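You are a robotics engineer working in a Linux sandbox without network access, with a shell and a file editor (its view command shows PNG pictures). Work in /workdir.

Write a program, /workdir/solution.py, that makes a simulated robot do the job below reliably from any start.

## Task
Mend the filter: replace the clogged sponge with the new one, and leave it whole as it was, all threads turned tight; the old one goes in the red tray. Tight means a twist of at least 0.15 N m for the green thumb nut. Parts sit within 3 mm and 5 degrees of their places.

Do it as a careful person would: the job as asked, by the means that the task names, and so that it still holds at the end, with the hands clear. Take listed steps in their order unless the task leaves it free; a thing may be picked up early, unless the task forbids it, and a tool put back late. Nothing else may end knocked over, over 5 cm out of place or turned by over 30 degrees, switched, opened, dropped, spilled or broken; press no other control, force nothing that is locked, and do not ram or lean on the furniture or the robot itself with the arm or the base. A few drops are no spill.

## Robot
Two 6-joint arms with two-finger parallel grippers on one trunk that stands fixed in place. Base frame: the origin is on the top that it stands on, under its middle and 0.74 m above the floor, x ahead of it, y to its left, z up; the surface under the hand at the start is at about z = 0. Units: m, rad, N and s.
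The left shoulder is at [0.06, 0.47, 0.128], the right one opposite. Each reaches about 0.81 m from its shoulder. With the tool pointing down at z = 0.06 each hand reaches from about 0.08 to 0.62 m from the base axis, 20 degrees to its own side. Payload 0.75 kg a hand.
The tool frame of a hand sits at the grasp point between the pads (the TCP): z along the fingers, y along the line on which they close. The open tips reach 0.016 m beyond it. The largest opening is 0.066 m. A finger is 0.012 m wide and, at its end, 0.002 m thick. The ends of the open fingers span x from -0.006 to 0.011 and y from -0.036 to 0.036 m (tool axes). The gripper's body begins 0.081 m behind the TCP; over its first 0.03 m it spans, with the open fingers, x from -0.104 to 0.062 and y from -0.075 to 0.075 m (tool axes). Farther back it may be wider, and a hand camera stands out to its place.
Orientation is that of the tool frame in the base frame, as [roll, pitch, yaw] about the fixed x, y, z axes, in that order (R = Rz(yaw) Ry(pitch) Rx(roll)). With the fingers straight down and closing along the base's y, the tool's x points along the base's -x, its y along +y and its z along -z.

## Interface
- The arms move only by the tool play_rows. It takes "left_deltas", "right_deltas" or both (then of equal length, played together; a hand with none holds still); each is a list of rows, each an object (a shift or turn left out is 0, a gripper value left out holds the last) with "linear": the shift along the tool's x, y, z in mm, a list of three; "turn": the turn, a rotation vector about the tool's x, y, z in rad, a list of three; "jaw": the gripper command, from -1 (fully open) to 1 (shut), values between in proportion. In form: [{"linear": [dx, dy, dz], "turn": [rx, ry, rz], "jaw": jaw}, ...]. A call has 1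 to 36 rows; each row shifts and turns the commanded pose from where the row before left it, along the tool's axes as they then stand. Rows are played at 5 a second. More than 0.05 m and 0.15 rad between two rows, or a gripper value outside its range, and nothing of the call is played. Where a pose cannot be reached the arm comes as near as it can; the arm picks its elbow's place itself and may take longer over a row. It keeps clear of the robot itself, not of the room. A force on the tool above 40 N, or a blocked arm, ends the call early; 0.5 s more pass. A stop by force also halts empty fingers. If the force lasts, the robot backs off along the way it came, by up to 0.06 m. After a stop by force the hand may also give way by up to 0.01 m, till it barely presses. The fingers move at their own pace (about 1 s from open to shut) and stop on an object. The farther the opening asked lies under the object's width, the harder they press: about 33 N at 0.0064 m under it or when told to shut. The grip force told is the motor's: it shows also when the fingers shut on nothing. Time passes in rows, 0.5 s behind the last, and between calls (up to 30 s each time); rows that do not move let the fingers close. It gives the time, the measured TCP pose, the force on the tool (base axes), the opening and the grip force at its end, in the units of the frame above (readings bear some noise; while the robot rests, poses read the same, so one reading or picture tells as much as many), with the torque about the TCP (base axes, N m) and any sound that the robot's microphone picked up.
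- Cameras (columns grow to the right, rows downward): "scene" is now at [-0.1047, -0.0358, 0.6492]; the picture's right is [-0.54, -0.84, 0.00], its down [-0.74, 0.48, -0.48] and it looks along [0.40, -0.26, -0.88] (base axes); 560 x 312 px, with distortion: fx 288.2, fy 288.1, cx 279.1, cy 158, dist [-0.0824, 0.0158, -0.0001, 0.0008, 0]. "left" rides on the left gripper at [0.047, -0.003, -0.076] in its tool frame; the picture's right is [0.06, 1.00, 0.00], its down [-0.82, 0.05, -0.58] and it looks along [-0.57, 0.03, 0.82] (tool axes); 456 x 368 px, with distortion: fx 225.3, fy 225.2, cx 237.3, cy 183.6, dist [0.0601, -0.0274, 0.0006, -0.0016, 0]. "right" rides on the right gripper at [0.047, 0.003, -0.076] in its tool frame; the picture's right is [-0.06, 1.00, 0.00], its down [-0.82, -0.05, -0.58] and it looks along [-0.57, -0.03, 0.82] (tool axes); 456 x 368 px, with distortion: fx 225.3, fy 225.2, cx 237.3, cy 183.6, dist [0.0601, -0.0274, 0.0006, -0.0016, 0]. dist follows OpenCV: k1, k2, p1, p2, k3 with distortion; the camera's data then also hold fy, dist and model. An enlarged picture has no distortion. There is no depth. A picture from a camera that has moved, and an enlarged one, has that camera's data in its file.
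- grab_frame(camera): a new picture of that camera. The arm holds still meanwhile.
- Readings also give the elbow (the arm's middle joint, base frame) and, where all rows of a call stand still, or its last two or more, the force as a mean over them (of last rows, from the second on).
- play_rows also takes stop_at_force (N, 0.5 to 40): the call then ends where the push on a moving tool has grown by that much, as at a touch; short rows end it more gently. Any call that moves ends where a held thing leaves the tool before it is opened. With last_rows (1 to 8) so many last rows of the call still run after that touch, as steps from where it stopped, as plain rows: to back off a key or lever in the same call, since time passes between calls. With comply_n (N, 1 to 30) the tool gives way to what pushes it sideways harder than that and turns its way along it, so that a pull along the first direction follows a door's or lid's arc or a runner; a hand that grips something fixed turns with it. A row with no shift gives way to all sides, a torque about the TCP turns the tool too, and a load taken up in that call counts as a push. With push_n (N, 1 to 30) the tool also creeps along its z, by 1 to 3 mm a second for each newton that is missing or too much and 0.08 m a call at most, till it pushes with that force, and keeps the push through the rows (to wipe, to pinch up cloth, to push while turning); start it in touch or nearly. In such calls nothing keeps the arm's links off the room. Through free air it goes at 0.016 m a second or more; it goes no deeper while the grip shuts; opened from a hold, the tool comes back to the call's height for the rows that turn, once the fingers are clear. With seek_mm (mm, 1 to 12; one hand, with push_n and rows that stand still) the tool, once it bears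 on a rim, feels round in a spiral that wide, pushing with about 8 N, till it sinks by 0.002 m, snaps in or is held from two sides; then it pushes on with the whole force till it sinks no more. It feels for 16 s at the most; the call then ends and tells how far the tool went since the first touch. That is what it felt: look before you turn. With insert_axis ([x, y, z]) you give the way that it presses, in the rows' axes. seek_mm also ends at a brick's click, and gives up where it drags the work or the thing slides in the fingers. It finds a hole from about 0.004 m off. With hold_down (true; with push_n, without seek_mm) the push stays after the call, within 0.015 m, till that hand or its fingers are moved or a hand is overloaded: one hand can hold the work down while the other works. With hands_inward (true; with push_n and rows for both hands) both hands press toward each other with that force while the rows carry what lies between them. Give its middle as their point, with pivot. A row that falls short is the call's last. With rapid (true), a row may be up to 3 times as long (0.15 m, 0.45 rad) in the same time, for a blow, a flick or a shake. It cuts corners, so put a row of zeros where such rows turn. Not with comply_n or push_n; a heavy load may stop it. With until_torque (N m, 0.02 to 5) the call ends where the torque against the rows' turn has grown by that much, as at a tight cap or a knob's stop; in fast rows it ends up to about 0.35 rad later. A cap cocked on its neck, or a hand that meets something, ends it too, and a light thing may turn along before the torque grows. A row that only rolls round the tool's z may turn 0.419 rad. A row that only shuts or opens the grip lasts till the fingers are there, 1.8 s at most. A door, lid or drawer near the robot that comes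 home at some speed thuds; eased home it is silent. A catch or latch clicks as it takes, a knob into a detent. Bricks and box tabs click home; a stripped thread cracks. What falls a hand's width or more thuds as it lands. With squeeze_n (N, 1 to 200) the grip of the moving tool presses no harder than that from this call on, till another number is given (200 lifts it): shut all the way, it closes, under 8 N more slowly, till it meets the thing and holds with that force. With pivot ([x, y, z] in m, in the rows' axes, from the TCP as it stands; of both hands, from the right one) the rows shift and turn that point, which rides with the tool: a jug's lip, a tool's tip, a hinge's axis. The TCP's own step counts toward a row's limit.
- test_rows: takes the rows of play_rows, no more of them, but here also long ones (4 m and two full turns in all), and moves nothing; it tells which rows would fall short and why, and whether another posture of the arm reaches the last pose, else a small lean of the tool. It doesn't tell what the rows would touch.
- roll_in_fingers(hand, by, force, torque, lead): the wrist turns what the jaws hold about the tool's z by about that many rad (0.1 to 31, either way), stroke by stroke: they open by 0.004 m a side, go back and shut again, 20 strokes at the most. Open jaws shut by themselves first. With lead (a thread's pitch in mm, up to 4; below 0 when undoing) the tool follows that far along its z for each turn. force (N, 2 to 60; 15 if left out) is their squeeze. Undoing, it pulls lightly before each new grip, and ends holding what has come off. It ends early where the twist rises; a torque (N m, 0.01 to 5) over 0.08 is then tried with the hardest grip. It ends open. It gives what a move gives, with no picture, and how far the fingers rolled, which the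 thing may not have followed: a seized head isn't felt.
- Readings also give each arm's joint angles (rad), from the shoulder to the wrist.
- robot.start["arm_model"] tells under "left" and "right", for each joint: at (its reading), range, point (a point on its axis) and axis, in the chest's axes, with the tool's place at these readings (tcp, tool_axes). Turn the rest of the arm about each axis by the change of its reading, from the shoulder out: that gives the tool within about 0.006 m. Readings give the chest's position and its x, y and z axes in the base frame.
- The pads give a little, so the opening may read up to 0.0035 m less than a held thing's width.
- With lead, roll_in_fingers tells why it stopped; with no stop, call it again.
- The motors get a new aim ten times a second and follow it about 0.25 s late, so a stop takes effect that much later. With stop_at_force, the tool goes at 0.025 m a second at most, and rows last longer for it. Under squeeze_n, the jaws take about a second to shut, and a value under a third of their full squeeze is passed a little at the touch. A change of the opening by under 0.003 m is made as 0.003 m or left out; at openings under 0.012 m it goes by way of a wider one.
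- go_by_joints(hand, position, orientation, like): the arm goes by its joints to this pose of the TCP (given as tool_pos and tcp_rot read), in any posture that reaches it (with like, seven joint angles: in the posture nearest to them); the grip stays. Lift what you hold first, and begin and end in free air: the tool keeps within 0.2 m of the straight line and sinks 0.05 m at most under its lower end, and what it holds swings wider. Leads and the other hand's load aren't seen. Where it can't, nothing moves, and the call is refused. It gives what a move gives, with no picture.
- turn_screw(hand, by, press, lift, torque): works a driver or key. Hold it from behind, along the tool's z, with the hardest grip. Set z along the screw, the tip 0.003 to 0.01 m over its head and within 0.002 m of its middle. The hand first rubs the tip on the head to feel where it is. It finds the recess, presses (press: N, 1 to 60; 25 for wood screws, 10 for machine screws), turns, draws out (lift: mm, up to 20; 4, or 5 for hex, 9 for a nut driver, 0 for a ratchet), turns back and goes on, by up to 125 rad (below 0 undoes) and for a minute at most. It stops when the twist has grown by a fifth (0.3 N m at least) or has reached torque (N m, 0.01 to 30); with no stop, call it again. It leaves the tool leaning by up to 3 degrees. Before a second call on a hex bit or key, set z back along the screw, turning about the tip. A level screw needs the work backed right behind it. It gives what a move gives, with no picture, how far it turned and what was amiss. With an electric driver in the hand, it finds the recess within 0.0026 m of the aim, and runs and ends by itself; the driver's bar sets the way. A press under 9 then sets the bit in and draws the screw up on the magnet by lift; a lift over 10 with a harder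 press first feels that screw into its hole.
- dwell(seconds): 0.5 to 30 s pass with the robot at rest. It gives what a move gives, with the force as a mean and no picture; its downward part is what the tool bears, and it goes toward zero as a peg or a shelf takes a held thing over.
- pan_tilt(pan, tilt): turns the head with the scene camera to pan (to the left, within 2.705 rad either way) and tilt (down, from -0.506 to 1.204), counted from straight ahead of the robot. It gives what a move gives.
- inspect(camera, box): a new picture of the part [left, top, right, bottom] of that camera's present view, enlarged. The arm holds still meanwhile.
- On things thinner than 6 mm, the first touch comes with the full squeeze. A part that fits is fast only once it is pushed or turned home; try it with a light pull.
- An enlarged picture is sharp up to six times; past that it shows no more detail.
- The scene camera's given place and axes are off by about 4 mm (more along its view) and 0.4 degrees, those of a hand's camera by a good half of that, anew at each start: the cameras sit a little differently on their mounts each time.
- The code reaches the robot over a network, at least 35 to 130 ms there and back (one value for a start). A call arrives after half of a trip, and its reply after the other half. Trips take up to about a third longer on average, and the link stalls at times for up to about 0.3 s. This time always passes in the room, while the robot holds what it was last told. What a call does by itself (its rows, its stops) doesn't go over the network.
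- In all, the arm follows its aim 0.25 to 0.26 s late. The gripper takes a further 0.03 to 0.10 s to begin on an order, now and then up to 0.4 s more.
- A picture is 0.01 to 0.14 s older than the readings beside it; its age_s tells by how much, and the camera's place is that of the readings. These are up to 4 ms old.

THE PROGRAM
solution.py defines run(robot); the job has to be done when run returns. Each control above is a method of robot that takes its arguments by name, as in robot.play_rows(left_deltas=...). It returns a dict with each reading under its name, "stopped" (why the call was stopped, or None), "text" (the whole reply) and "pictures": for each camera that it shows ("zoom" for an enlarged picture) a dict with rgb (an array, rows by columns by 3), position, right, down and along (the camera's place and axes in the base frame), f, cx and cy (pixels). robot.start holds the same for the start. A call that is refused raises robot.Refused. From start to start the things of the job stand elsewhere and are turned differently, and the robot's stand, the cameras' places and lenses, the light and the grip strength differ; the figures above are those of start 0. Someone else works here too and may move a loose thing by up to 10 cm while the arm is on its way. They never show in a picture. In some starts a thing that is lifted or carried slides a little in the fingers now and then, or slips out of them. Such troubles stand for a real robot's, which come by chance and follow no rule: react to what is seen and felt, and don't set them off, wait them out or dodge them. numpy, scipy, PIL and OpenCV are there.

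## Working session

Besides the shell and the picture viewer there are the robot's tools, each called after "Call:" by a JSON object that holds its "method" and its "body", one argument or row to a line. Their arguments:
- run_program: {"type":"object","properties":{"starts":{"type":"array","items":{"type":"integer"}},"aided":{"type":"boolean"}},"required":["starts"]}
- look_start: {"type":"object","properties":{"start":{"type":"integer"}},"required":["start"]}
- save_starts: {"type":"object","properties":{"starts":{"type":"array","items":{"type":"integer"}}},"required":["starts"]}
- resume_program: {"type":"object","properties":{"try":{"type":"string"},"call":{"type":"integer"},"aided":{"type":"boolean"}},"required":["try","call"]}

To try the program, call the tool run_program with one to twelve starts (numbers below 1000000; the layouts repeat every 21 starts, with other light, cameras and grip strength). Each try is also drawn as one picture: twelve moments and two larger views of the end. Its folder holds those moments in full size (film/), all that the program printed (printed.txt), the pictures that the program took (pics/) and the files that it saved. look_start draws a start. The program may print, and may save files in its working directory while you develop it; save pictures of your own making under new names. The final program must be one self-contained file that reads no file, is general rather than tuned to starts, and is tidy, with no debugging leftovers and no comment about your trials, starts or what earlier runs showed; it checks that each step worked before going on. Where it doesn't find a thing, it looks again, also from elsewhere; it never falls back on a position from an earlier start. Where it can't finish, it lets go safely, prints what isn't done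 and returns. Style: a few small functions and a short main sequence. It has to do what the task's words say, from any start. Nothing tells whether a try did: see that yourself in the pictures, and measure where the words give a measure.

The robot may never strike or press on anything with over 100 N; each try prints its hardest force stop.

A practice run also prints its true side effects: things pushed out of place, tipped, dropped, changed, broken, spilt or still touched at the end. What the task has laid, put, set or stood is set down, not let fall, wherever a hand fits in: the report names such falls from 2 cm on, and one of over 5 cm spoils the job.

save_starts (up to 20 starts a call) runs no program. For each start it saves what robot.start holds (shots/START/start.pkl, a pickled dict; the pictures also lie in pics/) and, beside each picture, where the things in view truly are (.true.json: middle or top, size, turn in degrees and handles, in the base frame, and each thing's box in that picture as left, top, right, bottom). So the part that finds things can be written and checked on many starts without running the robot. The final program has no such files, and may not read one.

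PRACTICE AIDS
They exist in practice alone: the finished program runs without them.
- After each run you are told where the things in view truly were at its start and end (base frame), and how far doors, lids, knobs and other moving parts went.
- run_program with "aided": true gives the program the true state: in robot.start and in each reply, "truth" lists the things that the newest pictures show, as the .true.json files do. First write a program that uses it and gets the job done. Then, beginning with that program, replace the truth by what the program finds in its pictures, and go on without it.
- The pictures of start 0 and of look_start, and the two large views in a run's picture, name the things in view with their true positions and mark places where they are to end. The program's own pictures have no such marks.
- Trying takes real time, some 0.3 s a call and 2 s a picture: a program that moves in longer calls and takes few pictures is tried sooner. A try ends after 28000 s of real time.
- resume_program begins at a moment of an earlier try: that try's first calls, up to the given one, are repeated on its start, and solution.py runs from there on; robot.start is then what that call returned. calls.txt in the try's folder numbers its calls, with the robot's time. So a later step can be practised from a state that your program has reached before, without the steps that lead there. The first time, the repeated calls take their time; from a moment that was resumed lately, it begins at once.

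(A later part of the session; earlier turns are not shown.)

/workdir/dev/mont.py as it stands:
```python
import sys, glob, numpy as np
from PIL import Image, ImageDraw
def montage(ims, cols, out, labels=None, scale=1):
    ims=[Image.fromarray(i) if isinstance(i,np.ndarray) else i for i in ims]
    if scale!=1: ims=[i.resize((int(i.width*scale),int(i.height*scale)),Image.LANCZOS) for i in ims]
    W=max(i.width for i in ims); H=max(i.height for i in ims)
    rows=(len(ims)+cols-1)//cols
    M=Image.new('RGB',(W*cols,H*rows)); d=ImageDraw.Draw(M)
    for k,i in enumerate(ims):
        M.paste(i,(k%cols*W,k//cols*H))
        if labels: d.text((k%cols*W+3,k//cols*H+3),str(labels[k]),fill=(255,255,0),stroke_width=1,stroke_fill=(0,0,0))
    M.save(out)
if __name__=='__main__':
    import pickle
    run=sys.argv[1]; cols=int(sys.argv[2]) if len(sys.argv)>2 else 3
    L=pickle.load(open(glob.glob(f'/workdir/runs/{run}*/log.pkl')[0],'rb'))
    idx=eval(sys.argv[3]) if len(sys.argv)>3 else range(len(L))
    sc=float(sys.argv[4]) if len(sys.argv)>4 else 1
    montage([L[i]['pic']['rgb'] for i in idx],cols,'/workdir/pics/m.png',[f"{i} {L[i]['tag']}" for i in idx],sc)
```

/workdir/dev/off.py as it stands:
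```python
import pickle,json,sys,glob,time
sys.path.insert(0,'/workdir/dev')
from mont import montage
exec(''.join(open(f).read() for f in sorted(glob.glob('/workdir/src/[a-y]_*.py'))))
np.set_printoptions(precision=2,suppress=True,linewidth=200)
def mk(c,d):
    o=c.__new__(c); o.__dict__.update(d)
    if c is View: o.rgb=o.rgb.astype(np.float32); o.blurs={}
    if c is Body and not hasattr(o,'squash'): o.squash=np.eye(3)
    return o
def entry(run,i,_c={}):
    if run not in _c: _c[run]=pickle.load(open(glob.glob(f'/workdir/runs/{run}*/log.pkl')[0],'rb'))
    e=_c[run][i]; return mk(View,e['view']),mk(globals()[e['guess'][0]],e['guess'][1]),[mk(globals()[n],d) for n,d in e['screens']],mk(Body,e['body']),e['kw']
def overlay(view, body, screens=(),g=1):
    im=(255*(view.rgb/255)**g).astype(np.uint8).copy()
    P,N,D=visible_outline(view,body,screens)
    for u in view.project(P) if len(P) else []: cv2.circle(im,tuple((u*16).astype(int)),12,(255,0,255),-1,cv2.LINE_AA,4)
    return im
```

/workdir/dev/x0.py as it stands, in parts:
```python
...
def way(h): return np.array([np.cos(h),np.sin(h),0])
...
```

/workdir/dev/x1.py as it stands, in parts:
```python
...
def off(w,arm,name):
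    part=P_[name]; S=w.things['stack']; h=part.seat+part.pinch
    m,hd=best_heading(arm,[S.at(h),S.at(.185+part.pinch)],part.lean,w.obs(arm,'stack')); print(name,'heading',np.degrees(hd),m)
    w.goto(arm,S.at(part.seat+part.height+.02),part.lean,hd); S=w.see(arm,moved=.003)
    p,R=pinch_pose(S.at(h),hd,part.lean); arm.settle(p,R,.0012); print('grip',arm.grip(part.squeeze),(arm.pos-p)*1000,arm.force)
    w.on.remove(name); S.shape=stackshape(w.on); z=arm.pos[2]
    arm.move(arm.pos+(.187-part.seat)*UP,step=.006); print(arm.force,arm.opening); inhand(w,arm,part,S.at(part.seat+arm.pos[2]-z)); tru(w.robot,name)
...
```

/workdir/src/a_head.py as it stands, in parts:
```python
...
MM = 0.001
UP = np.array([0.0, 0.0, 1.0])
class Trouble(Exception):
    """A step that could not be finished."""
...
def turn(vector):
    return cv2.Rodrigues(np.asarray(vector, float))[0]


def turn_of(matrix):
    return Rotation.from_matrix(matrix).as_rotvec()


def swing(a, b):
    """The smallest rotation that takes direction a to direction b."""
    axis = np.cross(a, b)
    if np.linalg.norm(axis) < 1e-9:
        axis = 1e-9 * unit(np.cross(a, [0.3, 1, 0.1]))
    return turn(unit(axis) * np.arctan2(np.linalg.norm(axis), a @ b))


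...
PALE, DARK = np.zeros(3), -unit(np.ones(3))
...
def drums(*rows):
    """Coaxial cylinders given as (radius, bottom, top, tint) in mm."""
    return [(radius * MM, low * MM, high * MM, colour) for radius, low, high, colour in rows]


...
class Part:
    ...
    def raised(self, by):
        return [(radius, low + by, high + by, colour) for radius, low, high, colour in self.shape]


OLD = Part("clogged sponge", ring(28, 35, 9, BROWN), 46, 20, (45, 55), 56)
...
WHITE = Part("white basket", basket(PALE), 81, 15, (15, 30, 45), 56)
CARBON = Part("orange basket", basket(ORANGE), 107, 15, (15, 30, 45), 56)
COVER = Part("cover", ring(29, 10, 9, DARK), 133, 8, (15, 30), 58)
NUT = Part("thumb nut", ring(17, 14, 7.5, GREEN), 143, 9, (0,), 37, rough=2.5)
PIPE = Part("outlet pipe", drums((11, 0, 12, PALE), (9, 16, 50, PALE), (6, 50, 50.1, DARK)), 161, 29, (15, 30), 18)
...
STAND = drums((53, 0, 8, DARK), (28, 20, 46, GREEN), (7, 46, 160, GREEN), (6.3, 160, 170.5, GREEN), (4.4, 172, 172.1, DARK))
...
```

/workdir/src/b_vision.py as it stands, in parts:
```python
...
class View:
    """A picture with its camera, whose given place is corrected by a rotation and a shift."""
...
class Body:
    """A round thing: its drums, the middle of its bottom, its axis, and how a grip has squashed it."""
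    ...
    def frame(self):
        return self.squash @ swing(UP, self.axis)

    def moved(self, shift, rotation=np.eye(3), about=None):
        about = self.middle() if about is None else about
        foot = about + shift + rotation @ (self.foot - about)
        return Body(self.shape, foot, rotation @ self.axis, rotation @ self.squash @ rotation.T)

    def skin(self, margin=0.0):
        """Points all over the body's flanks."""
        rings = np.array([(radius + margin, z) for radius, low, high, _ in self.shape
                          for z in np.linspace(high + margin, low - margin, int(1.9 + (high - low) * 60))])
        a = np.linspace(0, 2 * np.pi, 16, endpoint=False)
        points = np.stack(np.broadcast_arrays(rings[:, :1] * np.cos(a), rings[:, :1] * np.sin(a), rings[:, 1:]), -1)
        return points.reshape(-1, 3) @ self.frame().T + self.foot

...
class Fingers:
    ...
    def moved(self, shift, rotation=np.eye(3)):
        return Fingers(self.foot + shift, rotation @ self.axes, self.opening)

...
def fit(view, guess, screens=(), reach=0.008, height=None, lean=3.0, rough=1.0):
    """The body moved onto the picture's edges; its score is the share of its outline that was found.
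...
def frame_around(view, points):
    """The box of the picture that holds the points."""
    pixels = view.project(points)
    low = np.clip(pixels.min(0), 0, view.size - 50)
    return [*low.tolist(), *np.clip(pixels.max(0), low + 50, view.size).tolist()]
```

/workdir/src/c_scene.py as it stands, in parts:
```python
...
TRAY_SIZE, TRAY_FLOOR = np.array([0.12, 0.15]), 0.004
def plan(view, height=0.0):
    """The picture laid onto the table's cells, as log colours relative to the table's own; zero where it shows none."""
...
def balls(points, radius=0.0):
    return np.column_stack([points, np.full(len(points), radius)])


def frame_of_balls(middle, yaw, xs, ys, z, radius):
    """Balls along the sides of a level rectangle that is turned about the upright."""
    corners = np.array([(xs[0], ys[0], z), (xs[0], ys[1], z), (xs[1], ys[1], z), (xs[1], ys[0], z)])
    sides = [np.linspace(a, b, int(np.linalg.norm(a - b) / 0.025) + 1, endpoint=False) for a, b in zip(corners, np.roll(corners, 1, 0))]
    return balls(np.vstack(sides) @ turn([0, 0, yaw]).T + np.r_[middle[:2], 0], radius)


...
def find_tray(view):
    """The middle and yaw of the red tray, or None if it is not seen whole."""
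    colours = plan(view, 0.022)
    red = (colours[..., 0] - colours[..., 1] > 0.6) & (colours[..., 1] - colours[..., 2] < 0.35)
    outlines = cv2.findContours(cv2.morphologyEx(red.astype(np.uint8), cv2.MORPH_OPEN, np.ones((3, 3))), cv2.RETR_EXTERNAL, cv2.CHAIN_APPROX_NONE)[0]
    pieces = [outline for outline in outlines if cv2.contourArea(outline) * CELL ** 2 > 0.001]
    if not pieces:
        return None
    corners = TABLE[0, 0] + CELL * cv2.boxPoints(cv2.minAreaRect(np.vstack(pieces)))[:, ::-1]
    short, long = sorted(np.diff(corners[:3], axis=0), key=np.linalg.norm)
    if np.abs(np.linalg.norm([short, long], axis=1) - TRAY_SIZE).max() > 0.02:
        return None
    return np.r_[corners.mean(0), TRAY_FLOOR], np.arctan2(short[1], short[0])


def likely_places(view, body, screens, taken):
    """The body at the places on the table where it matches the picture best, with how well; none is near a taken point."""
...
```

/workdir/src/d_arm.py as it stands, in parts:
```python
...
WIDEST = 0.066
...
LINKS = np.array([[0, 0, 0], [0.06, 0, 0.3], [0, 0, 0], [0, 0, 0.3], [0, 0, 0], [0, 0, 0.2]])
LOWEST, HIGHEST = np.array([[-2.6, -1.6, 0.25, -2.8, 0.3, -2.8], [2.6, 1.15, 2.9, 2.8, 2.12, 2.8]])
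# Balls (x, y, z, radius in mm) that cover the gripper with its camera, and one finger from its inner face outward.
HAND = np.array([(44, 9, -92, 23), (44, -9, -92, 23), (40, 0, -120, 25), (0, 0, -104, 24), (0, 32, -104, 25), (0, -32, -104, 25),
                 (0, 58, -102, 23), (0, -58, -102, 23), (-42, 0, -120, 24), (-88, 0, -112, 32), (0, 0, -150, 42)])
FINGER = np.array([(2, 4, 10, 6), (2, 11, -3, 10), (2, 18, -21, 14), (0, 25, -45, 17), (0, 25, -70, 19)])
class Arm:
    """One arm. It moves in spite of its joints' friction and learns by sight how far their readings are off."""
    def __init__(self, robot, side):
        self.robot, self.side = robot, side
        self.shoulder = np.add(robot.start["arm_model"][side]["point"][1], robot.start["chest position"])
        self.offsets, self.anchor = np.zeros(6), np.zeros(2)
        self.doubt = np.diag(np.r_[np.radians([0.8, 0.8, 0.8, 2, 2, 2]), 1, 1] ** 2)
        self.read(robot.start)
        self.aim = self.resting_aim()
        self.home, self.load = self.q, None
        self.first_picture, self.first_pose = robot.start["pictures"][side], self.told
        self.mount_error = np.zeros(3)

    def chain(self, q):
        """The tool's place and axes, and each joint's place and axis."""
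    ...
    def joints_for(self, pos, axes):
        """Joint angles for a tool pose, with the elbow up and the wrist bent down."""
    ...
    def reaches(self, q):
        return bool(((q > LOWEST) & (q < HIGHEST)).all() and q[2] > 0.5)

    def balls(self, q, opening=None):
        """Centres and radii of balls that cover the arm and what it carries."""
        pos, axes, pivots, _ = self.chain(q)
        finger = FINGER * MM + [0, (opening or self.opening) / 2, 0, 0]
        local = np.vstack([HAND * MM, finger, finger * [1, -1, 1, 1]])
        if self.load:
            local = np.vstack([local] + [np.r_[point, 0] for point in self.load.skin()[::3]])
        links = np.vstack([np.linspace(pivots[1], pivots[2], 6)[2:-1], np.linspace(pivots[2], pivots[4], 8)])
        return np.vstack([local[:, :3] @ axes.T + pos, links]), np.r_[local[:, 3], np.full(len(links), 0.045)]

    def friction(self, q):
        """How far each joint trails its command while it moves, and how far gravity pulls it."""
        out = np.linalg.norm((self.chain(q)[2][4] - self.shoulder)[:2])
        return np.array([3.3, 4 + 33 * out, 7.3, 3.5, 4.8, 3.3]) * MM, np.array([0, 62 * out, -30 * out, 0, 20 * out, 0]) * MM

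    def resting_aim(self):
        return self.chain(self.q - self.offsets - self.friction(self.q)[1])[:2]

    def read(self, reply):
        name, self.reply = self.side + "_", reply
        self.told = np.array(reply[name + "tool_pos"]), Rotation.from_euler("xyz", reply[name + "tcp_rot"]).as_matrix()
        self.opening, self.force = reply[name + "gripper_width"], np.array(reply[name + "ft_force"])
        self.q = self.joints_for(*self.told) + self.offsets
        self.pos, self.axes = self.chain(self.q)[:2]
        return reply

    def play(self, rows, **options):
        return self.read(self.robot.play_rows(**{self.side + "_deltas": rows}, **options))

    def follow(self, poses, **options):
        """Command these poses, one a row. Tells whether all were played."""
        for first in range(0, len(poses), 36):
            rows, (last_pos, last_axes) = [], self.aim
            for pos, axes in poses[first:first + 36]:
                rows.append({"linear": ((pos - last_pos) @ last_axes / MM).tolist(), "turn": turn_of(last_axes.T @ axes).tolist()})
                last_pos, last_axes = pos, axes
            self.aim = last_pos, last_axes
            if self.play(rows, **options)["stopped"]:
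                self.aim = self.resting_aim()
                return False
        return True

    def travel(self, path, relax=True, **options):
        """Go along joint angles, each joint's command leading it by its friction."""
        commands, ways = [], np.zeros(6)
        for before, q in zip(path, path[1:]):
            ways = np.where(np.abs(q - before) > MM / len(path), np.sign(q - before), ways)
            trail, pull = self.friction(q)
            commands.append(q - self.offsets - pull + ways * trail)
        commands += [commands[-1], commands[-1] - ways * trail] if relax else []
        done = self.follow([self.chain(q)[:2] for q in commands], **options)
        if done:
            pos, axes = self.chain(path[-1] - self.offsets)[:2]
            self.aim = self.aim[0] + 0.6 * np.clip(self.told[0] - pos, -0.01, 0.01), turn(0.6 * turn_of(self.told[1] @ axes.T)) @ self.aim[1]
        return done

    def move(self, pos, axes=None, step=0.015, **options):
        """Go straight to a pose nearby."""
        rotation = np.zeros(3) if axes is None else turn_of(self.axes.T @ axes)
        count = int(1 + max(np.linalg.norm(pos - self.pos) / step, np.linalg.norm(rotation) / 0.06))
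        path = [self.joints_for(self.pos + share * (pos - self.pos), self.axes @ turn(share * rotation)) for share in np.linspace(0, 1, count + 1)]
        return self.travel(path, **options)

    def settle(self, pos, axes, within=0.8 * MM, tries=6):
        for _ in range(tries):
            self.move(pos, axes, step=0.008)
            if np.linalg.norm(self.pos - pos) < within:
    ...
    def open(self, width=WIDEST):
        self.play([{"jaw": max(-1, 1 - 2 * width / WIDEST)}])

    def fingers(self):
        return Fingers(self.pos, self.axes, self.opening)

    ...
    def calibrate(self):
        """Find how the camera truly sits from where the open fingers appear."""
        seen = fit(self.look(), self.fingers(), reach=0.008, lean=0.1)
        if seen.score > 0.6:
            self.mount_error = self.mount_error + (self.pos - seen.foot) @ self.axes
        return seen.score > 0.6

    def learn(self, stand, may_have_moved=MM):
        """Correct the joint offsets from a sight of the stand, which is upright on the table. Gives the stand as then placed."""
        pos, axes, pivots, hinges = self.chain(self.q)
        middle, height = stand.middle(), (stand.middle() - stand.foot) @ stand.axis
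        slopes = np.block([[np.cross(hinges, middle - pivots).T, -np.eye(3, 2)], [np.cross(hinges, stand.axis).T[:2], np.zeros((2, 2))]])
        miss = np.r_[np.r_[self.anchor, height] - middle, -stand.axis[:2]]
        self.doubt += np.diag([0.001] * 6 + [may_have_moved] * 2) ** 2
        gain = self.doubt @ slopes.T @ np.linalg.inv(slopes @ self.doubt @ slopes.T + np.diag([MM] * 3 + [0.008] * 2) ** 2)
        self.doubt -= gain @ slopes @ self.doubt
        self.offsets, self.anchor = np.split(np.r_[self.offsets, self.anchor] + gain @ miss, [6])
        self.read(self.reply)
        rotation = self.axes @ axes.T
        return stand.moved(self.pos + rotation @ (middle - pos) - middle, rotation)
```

View /workdir/pics/m.png

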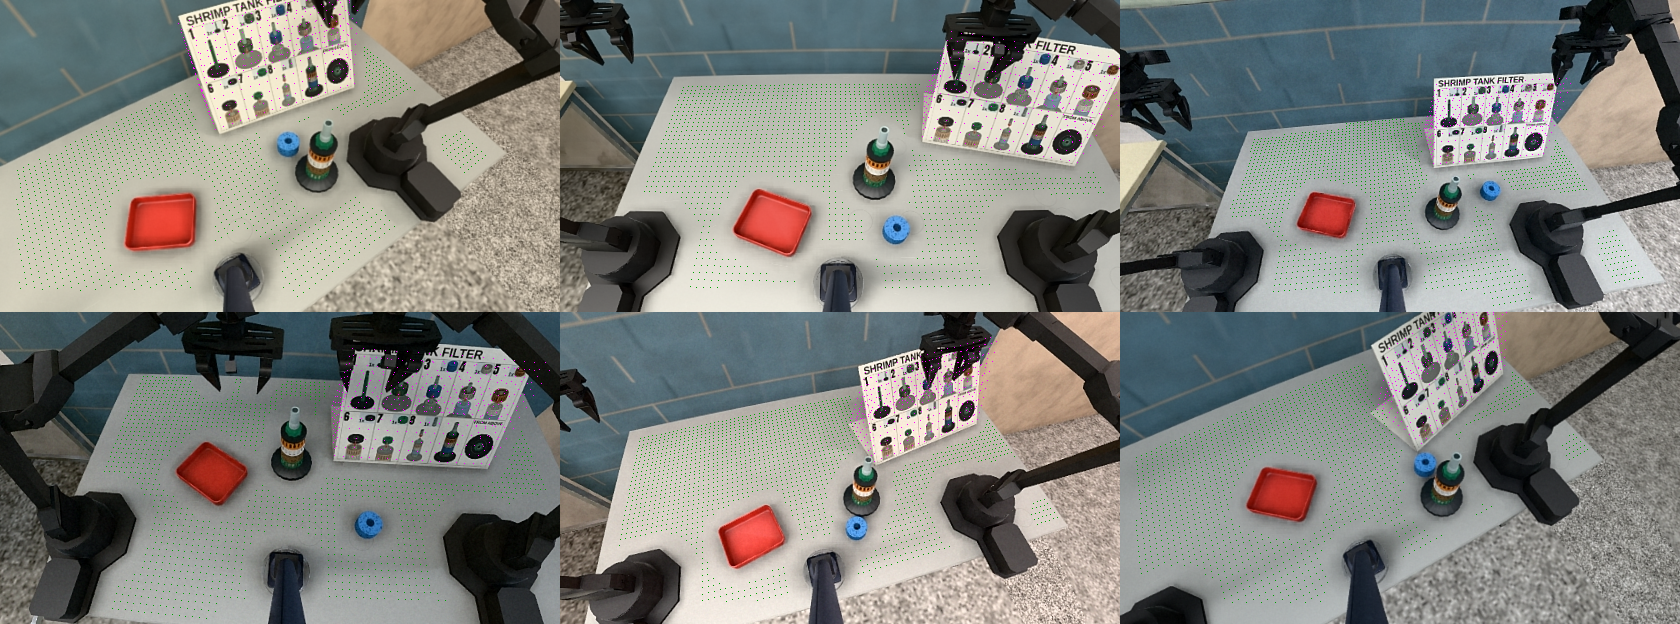

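```bash
cd /workdir && cat > dev/t11.py <<'EOF'
exec(open('dev/off.py').read())
ims=[]
for s in (16,10,3):
    st=pickle.load(open(f'shots/{s}/start.pkl','rb')); v=View(st['pictures']['scene'])
    c=plan(v,.022); red=(c[..., 0] - c[..., 1] > 0.6) & (c[..., 1] - c[..., 2] < 0.35)
    ims+=[v.rgb.astype(np.uint8),np.dstack([red*255]*3).astype(np.uint8)[::-1,::-1]]
montage(ims,2,'pics/m.png')
EOF
python3 dev/t11.py
```

```text
(no output)
```

View /workdir/pics/m.png

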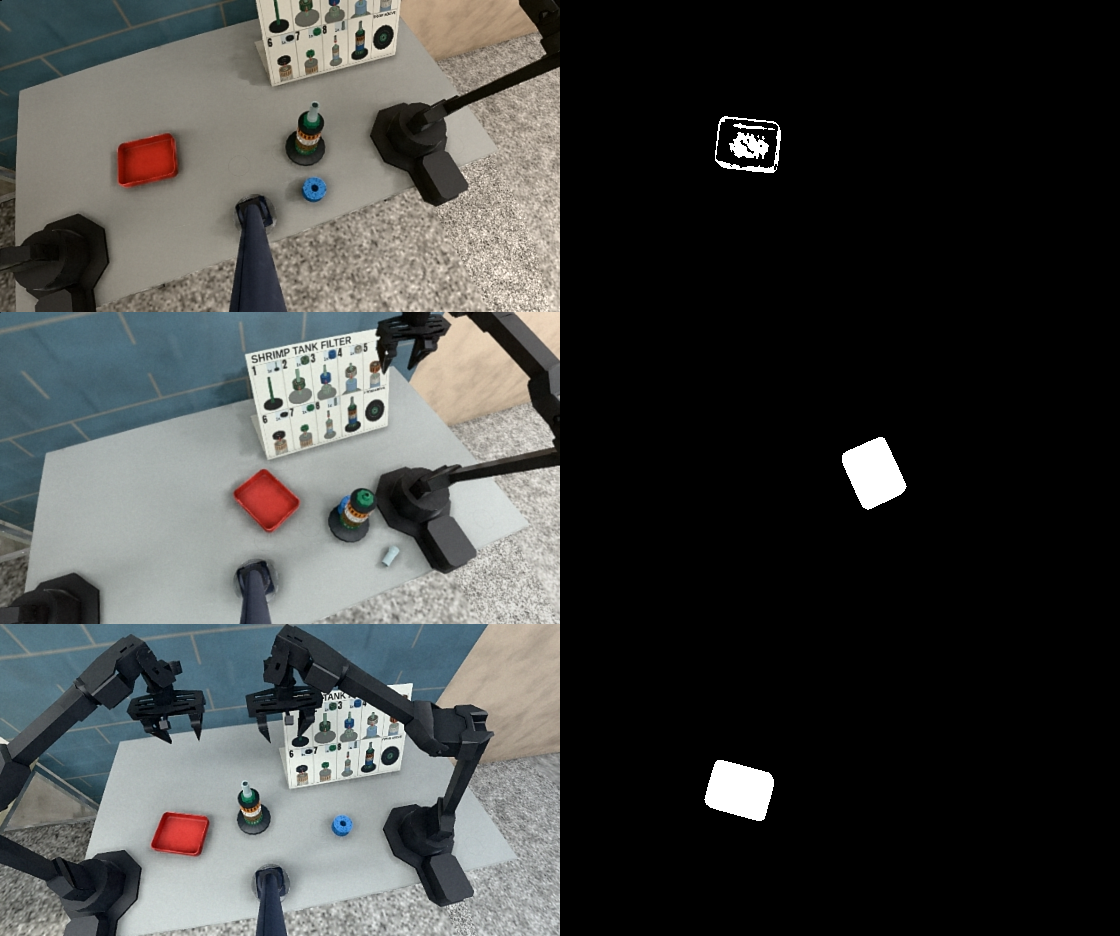

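```bash
cd /workdir && python3 - <<'EOF'
p='src/c_scene.py'; s=open(p).read()
s=s.replace('''    colours = plan(view, 0.022)
    red = (colours[..., 0] - colours[..., 1] > 0.6) & (colours[..., 1] - colours[..., 2] < 0.35)
''','''    redness, yellowness = np.moveaxis(-np.diff(plan(view, 0.022)), -1, 0)
    red = (redness > 0.6) & (yellowness < 0.55 * redness)
''')
open(p,'w').write(s)

p='src/d_arm.py'; s=open(p).read()
s=s.replace("[[-2.6, -1.6, 0.25, -2.8, 0.3, -2.8]","[[-2.6, -1.6, 0.45, -2.8, 0.3, -2.8]")
s=s.replace("return bool(((q > LOWEST) & (q < HIGHEST)).all() and q[2] > 0.5)","return ((q > LOWEST) & (q < HIGHEST)).all()")
a=s.index("    def balls(self"); b=s.index("    def friction(self")
s=s[:a]+'''    def balls(self, q):
        """Balls that cover the arm and what it carries."""
        pos, axes, pivots, _ = self.chain(q)
        finger = FINGER * MM + [0, WIDEST / 2, 0, 0]
        local = np.vstack([HAND * MM, finger, finger * [1, -1, 1, 1]] + ([balls(self.load.skin())] if self.load else []))
        links = np.vstack([np.linspace(pivots[1], pivots[2], 6)[2:-1], np.linspace(pivots[2], pivots[4], 8)])
        return np.vstack([np.column_stack([local[:, :3] @ axes.T + pos, local[:, 3]]), balls(links, 0.045)])

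'''+s[b:]
s=s.replace("self.home, self.load = self.q, None","self.load, self.surveyed = None, False")
s=s.replace('''        self.opening, self.force = reply[name + "gripper_width"], np.array(reply[name + "ft_force"])
''','''        self.opening, self.squeeze = reply[name + "gripper_width"], reply[name + "grip_force"]
        self.bearing, self.twist = reply[name + "ft_force"][2], reply[name + "torque"][2]
''')
a=s.index("    def play(self"); b=s.index("    def fingers(self")
s=s[:a]+'''    def play(self, rows, **options):
        """Play rows. Tells whether all were played."""
        stopped = self.read(self.robot.play_rows(**{self.side + "_deltas": rows}, **options))["stopped"]
        if stopped:
            self.aim = self.told if "measured" in stopped else self.resting_aim()
        return not stopped

    def follow(self, poses, **options):
        """Command these poses, one a row."""
        for first in range(0, len(poses), 36):
            rows = []
            for pos, axes in poses[first:first + 36]:
                rows.append({"linear": ((pos - self.aim[0]) @ self.aim[1] / MM).tolist(), "turn": turn_of(self.aim[1].T @ axes).tolist()})
                self.aim = pos, axes
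            if not self.play(rows, **options):
                raise Trouble(f"the {self.side} arm was {self.reply['stopped']}")

    def travel(self, path, free=True, **options):
        """Go along joint angles, each joint's command leading it by its friction. In free air the lead is taken back at the end."""
        commands, ways = [], np.zeros(6)
        for before, q in zip(path, path[1:]):
            ways = np.where(np.abs(q - before) > MM / len(path), np.sign(q - before), ways)
            trail, pull = self.friction(q)
            commands.append(q - self.offsets - pull + ways * trail)
        commands += [commands[-1], commands[-1] - ways * trail] if free else []
        self.follow([self.chain(q)[:2] for q in commands], **options)
        if free:
            pos, axes = self.chain(path[-1] - self.offsets)[:2]
            self.aim = self.aim[0] + 0.6 * np.clip(self.told[0] - pos, -0.01, 0.01), turn(0.6 * turn_of(self.told[1] @ axes.T)) @ self.aim[1]

    def move(self, pos, axes=None, step=0.012, **options):
        """Go straight to a pose nearby."""
        rotation = np.zeros(3) if axes is None else turn_of(self.axes.T @ axes)
        count = int(1 + max(np.linalg.norm(pos - self.pos) / step, np.linalg.norm(rotation) / 0.06))
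        shares = np.linspace(0, 1, count + 1)
        self.travel([self.joints_for(self.pos + share * (pos - self.pos), self.axes @ turn(share * rotation)) for share in shares], **options)

    def settle(self, pos, axes, within=MM):
        """Go to a pose nearby and correct until the readings agree with it."""
        for _ in range(5):
            if np.linalg.norm(self.pos - pos) > within:
                self.move(pos, axes, step=0.008)
        if np.linalg.norm(self.pos - pos) > 4 * MM:
            raise Trouble(f"the {self.side} hand did not get to its place")

    def nudge(self, rise):
        self.follow([(self.aim[0] + rise * UP, self.aim[1])])

    def bear(self, force):
        """Sink or raise the command until the tool bears down with about this force."""
        for _ in range(12):
            if abs(self.bearing - force) > 2.5:
                self.nudge(np.clip((self.bearing - force) / 2500, -0.008, 0.008))

    def roll(self, by, pace=0.41, **options):
        """Turn the wrist alone. Tells whether it went all the way."""
        count = min(36, int(abs(by) / pace) + 1)
        self.aim = self.aim[0], self.aim[1] @ turn([0, 0, by])
        return self.play([{"turn": [0, 0, by / count]}] * count, **options)

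    def grip(self, squeeze):
        self.play([{"jaw": 1}], squeeze_n=squeeze)

    def open(self, width=WIDEST):
        self.play([{"jaw": 1 - 2 * width / WIDEST}])

    def carried(self):
        """The load, in the base frame."""
        return self.load.moved(self.pos, self.axes, about=np.zeros(3))

'''+s[b:]
s=s.replace('''        return seen.score > 0.6

    def learn(self, stand, may_have_moved=MM):
        """Correct the joint offsets from a sight of the stand, which is upright on the table. Gives the stand as then placed."""
''','''        return seen.score > 0.6

    def learn(self, stand):
        """Correct the joint offsets, and the anchor where the stand is taken to be, from a sight of it upright on the table."""
''')
s=s.replace("        pos, axes, pivots, hinges = self.chain(self.q)\n        middle, height","        pivots, hinges = self.chain(self.q)[2:]\n        middle, height")
s=s.replace("self.doubt += np.diag([0.001] * 6 + [may_have_moved] * 2) ** 2","self.doubt[:6, :6] += np.eye(6) * 0.001 ** 2")
a=s.index("        rotation = self.axes @ axes.T\n        return stand.moved")
s=s[:a]
s=s.replace("np.radians([0.8, 0.8, 0.8, 2, 2, 2]), 1, 1] ** 2","np.radians([0.8, 0.8, 0.8, 2, 2, 2]), 0, 0] ** 2")
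s=s.replace("        self.pos, self.axes = self.chain(self.q)[:2]\n        return reply","        self.pos, self.axes = self.chain(self.q)[:2]\n        return reply")
s='\n\n'+s.strip('\n')+'\n'
open(p,'w').write(s)
EOF
cat > src/e_plan.py <<'EOF'


# ---------------------------------------------------------------- planning

DOWNWARD = np.diag([-1.0, 1, -1])
PAD = np.array([2.5, 0, 10]) * MM  # the middle of the fingertips, in the tool's axes
HEADINGS = np.radians(np.arange(0, 360, 10))


def held(point, height, lean, shape=()):
    """A thing in the tool's axes with this height of it at the point; it is upright when the fingers lean so far from straight down."""
    axis = -np.array([np.sin(np.radians(lean)), 0, np.cos(np.radians(lean))])
    return Body(shape, point - height * axis, axis)


def pose_for(hold, foot, heading, up=UP):
    """The tool's place and axes at which a thing so held stands upright on this foot, the fingers leaning toward the heading."""
    axes = swing(UP, up) @ turn([0, 0, heading]) @ swing(DOWNWARD @ hold.axis, UP) @ DOWNWARD
    return foot - axes @ hold.foot, axes


def room(arm, q, obstacles):
    """How far each of the arm's balls keeps from the obstacles (first row) and from the table (second row)."""
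    own = arm.balls(q)
    return np.array([(cdist(own[:, :3], obstacles[:, :3]) - obstacles[:, 3]).min(1), own[:, 2] + 0.01]) - own[:, 3]


def strain(q):
    return abs(q[3]) + 0.5 * abs(q[5]) + 3 * max(0, 0.7 - q[4]) + 3 * max(0, 0.8 - q[2])


def best_way(arm, holds, feet, obstacles, back=0.0, least=0.004):
    """The hold and heading with which the arm reaches all these feet best, also when drawn back; None if there is none."""
    best = 0.0, None
    for rank, hold in enumerate(holds):
        for heading in HEADINGS:
            poses = [pose_for(hold, foot, heading) for foot in feet]
            joints = [arm.joints_for(pos - far * axes[:, 2], axes) for pos, axes in poses for far in {0.0, back}]
            if all(map(arm.reaches, joints)) and np.ptp(joints, axis=0).max() < 1.2:
                aside, below = np.min([room(arm, q, obstacles) for q in joints], axis=(0, 2))
                merit = min(aside, 0.03) / (1 + 0.3 * max(map(strain, joints)) + 0.3 * rank)
                if below > 0 and aside > least and merit > best[0]:
                    best = merit, (hold, heading)
    return best[1]


def between(arm, corners):
    """Joint angles from corner to corner, in steps that fit a row."""
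    path = [corners[0]]
    for a, b in zip(corners, corners[1:]):
        poses = [arm.chain(q)[:2] for q in np.linspace(a, b, 7)]
        longest = max(max(np.linalg.norm(p - r) / 0.022, np.linalg.norm(turn_of(s.T @ t)) / 0.08) for (p, s), (r, t) in zip(poses, poses[1:]))
        path += list(np.linspace(a, b, int(6 * longest) + 2)[1:])
    return path


def detours(arm, goal):
    """Ways to a goal to try in turn: straight, over the top, then by chance corners."""
    yield [arm.q, goal]
    ends = [arm.chain(q)[:2] for q in (arm.q, goal)]
    for height in np.arange(0.1, 0.42, 0.04):
        yield [arm.q] + [arm.joints_for(np.r_[pos[:2], max(pos[2], height)], axes) for pos, axes in ends] + [goal]
    dice = np.random.default_rng(0)
    for spread in np.linspace(0.1, 0.6, 300):
        yield [arm.q] + [q + spread * dice.normal([0, -0.5, 0, 0, 0, 0], [1, 1, 1, 0.3, 0.5, 0.3]) for q in (arm.q, goal)] + [goal]


def free_path(arm, goal, obstacles):
    """Joint angles that lead to the goal clear of the obstacles, or None."""
    at_ends = np.minimum(room(arm, arm.q, obstacles), room(arm, goal, obstacles))
    for margin in (0.035, 0.015):
        needed = np.minimum(margin, at_ends - 0.2 * np.abs(at_ends) - 2 * MM)
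        for corners in detours(arm, goal):
            if all(map(arm.reaches, corners[1:-1])):
                path = between(arm, corners)
                if all((room(arm, q, obstacles) > needed).all() for q in path):
                    return path
    return None
EOF
cat > src/f_bench.py <<'EOF'


# ---------------------------------------------------------------- the bench

SEEN = 0.5  # a fit with a lower score has not found its thing
MAST = np.vstack([balls(np.linspace([0, 0, 0.02], [-0.17, 0, 0.6], 25), 0.035), frame_of_balls([0, 0], 0, (-0.035, 0.035), (-0.035, 0.035), 0, 0.015)])
ARM_BASE = np.vstack([balls(Body(drums((100, 0, 25, DARK), (55, 25, 130, DARK)), [0, 0, 0]).skin()), balls(np.linspace([-0.08, 0, 0.02], [-0.17, 0, 0.02], 5), 0.045)])


class Head:
    """The camera on the head."""

    def __init__(self, robot):
        self.robot, self.whole = robot, None

    def look(self, *bodies, margin=0.012):
        """A picture, enlarged on the bodies if any are given."""
        if not bodies:
            self.whole = View(self.robot.grab_frame(camera="scene")["pictures"]["scene"])
            return self.whole
        box = frame_around(self.whole, np.vstack([body.skin(margin) for body in bodies]))
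        return View(self.robot.inspect(camera="scene", box=box)["pictures"]["zoom"])


class Bench:
    """The robot's head and arms, and what they have seen on the table."""

    def __init__(self, robot):
        self.robot, self.head = robot, Head(robot)
        self.arms = [Arm(robot, "right"), Arm(robot, "left")]
        self.fixed = np.vstack([MAST] + [ARM_BASE + np.r_[arm.shoulder[:2], 0, 0] for arm in self.arms])
        self.place = self.tray = self.spots = None
        self.stacked = {part: part.seat for part in (OLD, WHITE, CARBON, COVER, NUT, PIPE)}
        self.loose = {}

    def filter(self):
        return Body(STAND + [drum for part, height in self.stacked.items() for drum in part.raised(height)], self.place)

    def body_of(self, part):
        return Body(part.shape, self.place + self.stacked[part] * UP) if part in self.stacked else self.loose[part]

    def furniture(self, but=None):
        """Balls that cover all on the table but one part; for a part on the rod, but the whole filter."""
        bodies = [body for part, body in self.loose.items() if part is not but]
        bodies += [self.filter()] if self.place is not None and (but is None or but in self.loose) else []
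        rim = [frame_of_balls(*self.tray, *np.outer(TRAY_SIZE, [-0.48, 0.48]), 0.022, 0.008)] if self.tray else []
        return np.vstack([self.fixed] + rim + [balls(body.skin()) for body in bodies])

    def obstacles(self, arm, but=None):
        return np.vstack([self.furniture(but)] + [other.balls(other.q) for other in self.arms if other is not arm])

    def go(self, arm, pos, axes):
        """Take the arm to a pose by a way that is clear."""
        path = free_path(arm, arm.joints_for(pos, axes), self.obstacles(arm))
        if path is None:
            raise Trouble(f"the {arm.side} arm has no free way")
        arm.travel(path)

    def rest(self, arm):
        """Take the arm out of the way."""
        pos = arm.shoulder + [0.2, 0, 0.24]
        if np.linalg.norm(arm.pos - pos) > 0.02:
            self.go(arm, pos, DOWNWARD)


def cameras(bench):
    """Cameras that look at the table, from one place after another."""
    for arm in bench.arms:
        bench.rest(arm)
    for pan, tilt in ((-0.3, 1.1), (0.4, 1.1), (-0.9, 1.0)):
        bench.robot.pan_tilt(pan=pan, tilt=tilt)
        yield bench.head
    for arm in bench.arms:
        side = np.sign(arm.shoulder[1])
        for pos, heading in (([0.27, 0.3 * side, 0.35], -2.2 * side), ([0.17, 0.2 * side, 0.33], -0.9 * side)):
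            bench.go(arm, np.array(pos), turn([0, 0, heading]) @ DOWNWARD)
            yield arm
        bench.rest(arm)


def seek(bench, name, finder):
    """What the finder sees with the first camera that shows it."""
    for camera in cameras(bench):
        found = finder(camera)
        if found is not None:
            return found
    raise Trouble(f"the {name} is nowhere to be seen")


def search(bench, camera, body, rough=1.0):
    """Where on the table the camera shows the body, or None."""
    screens = [arm.fingers() for arm in bench.arms] + ([bench.filter()] if bench.place is not None else [])
    places = sorted(likely_places(camera.look(), body, screens, bench.furniture()), key=lambda place: -place[0])
    for _, guess in places[:3]:
        found = fit(camera.look(guess, margin=0.025), guess, screens, reach=0.012, height=0.004, lean=0.5, rough=rough)
        if found.score > SEEN:
            return on_table(found, camera.eye(), body)
    return None
EOF
```

```text
(no output)
```

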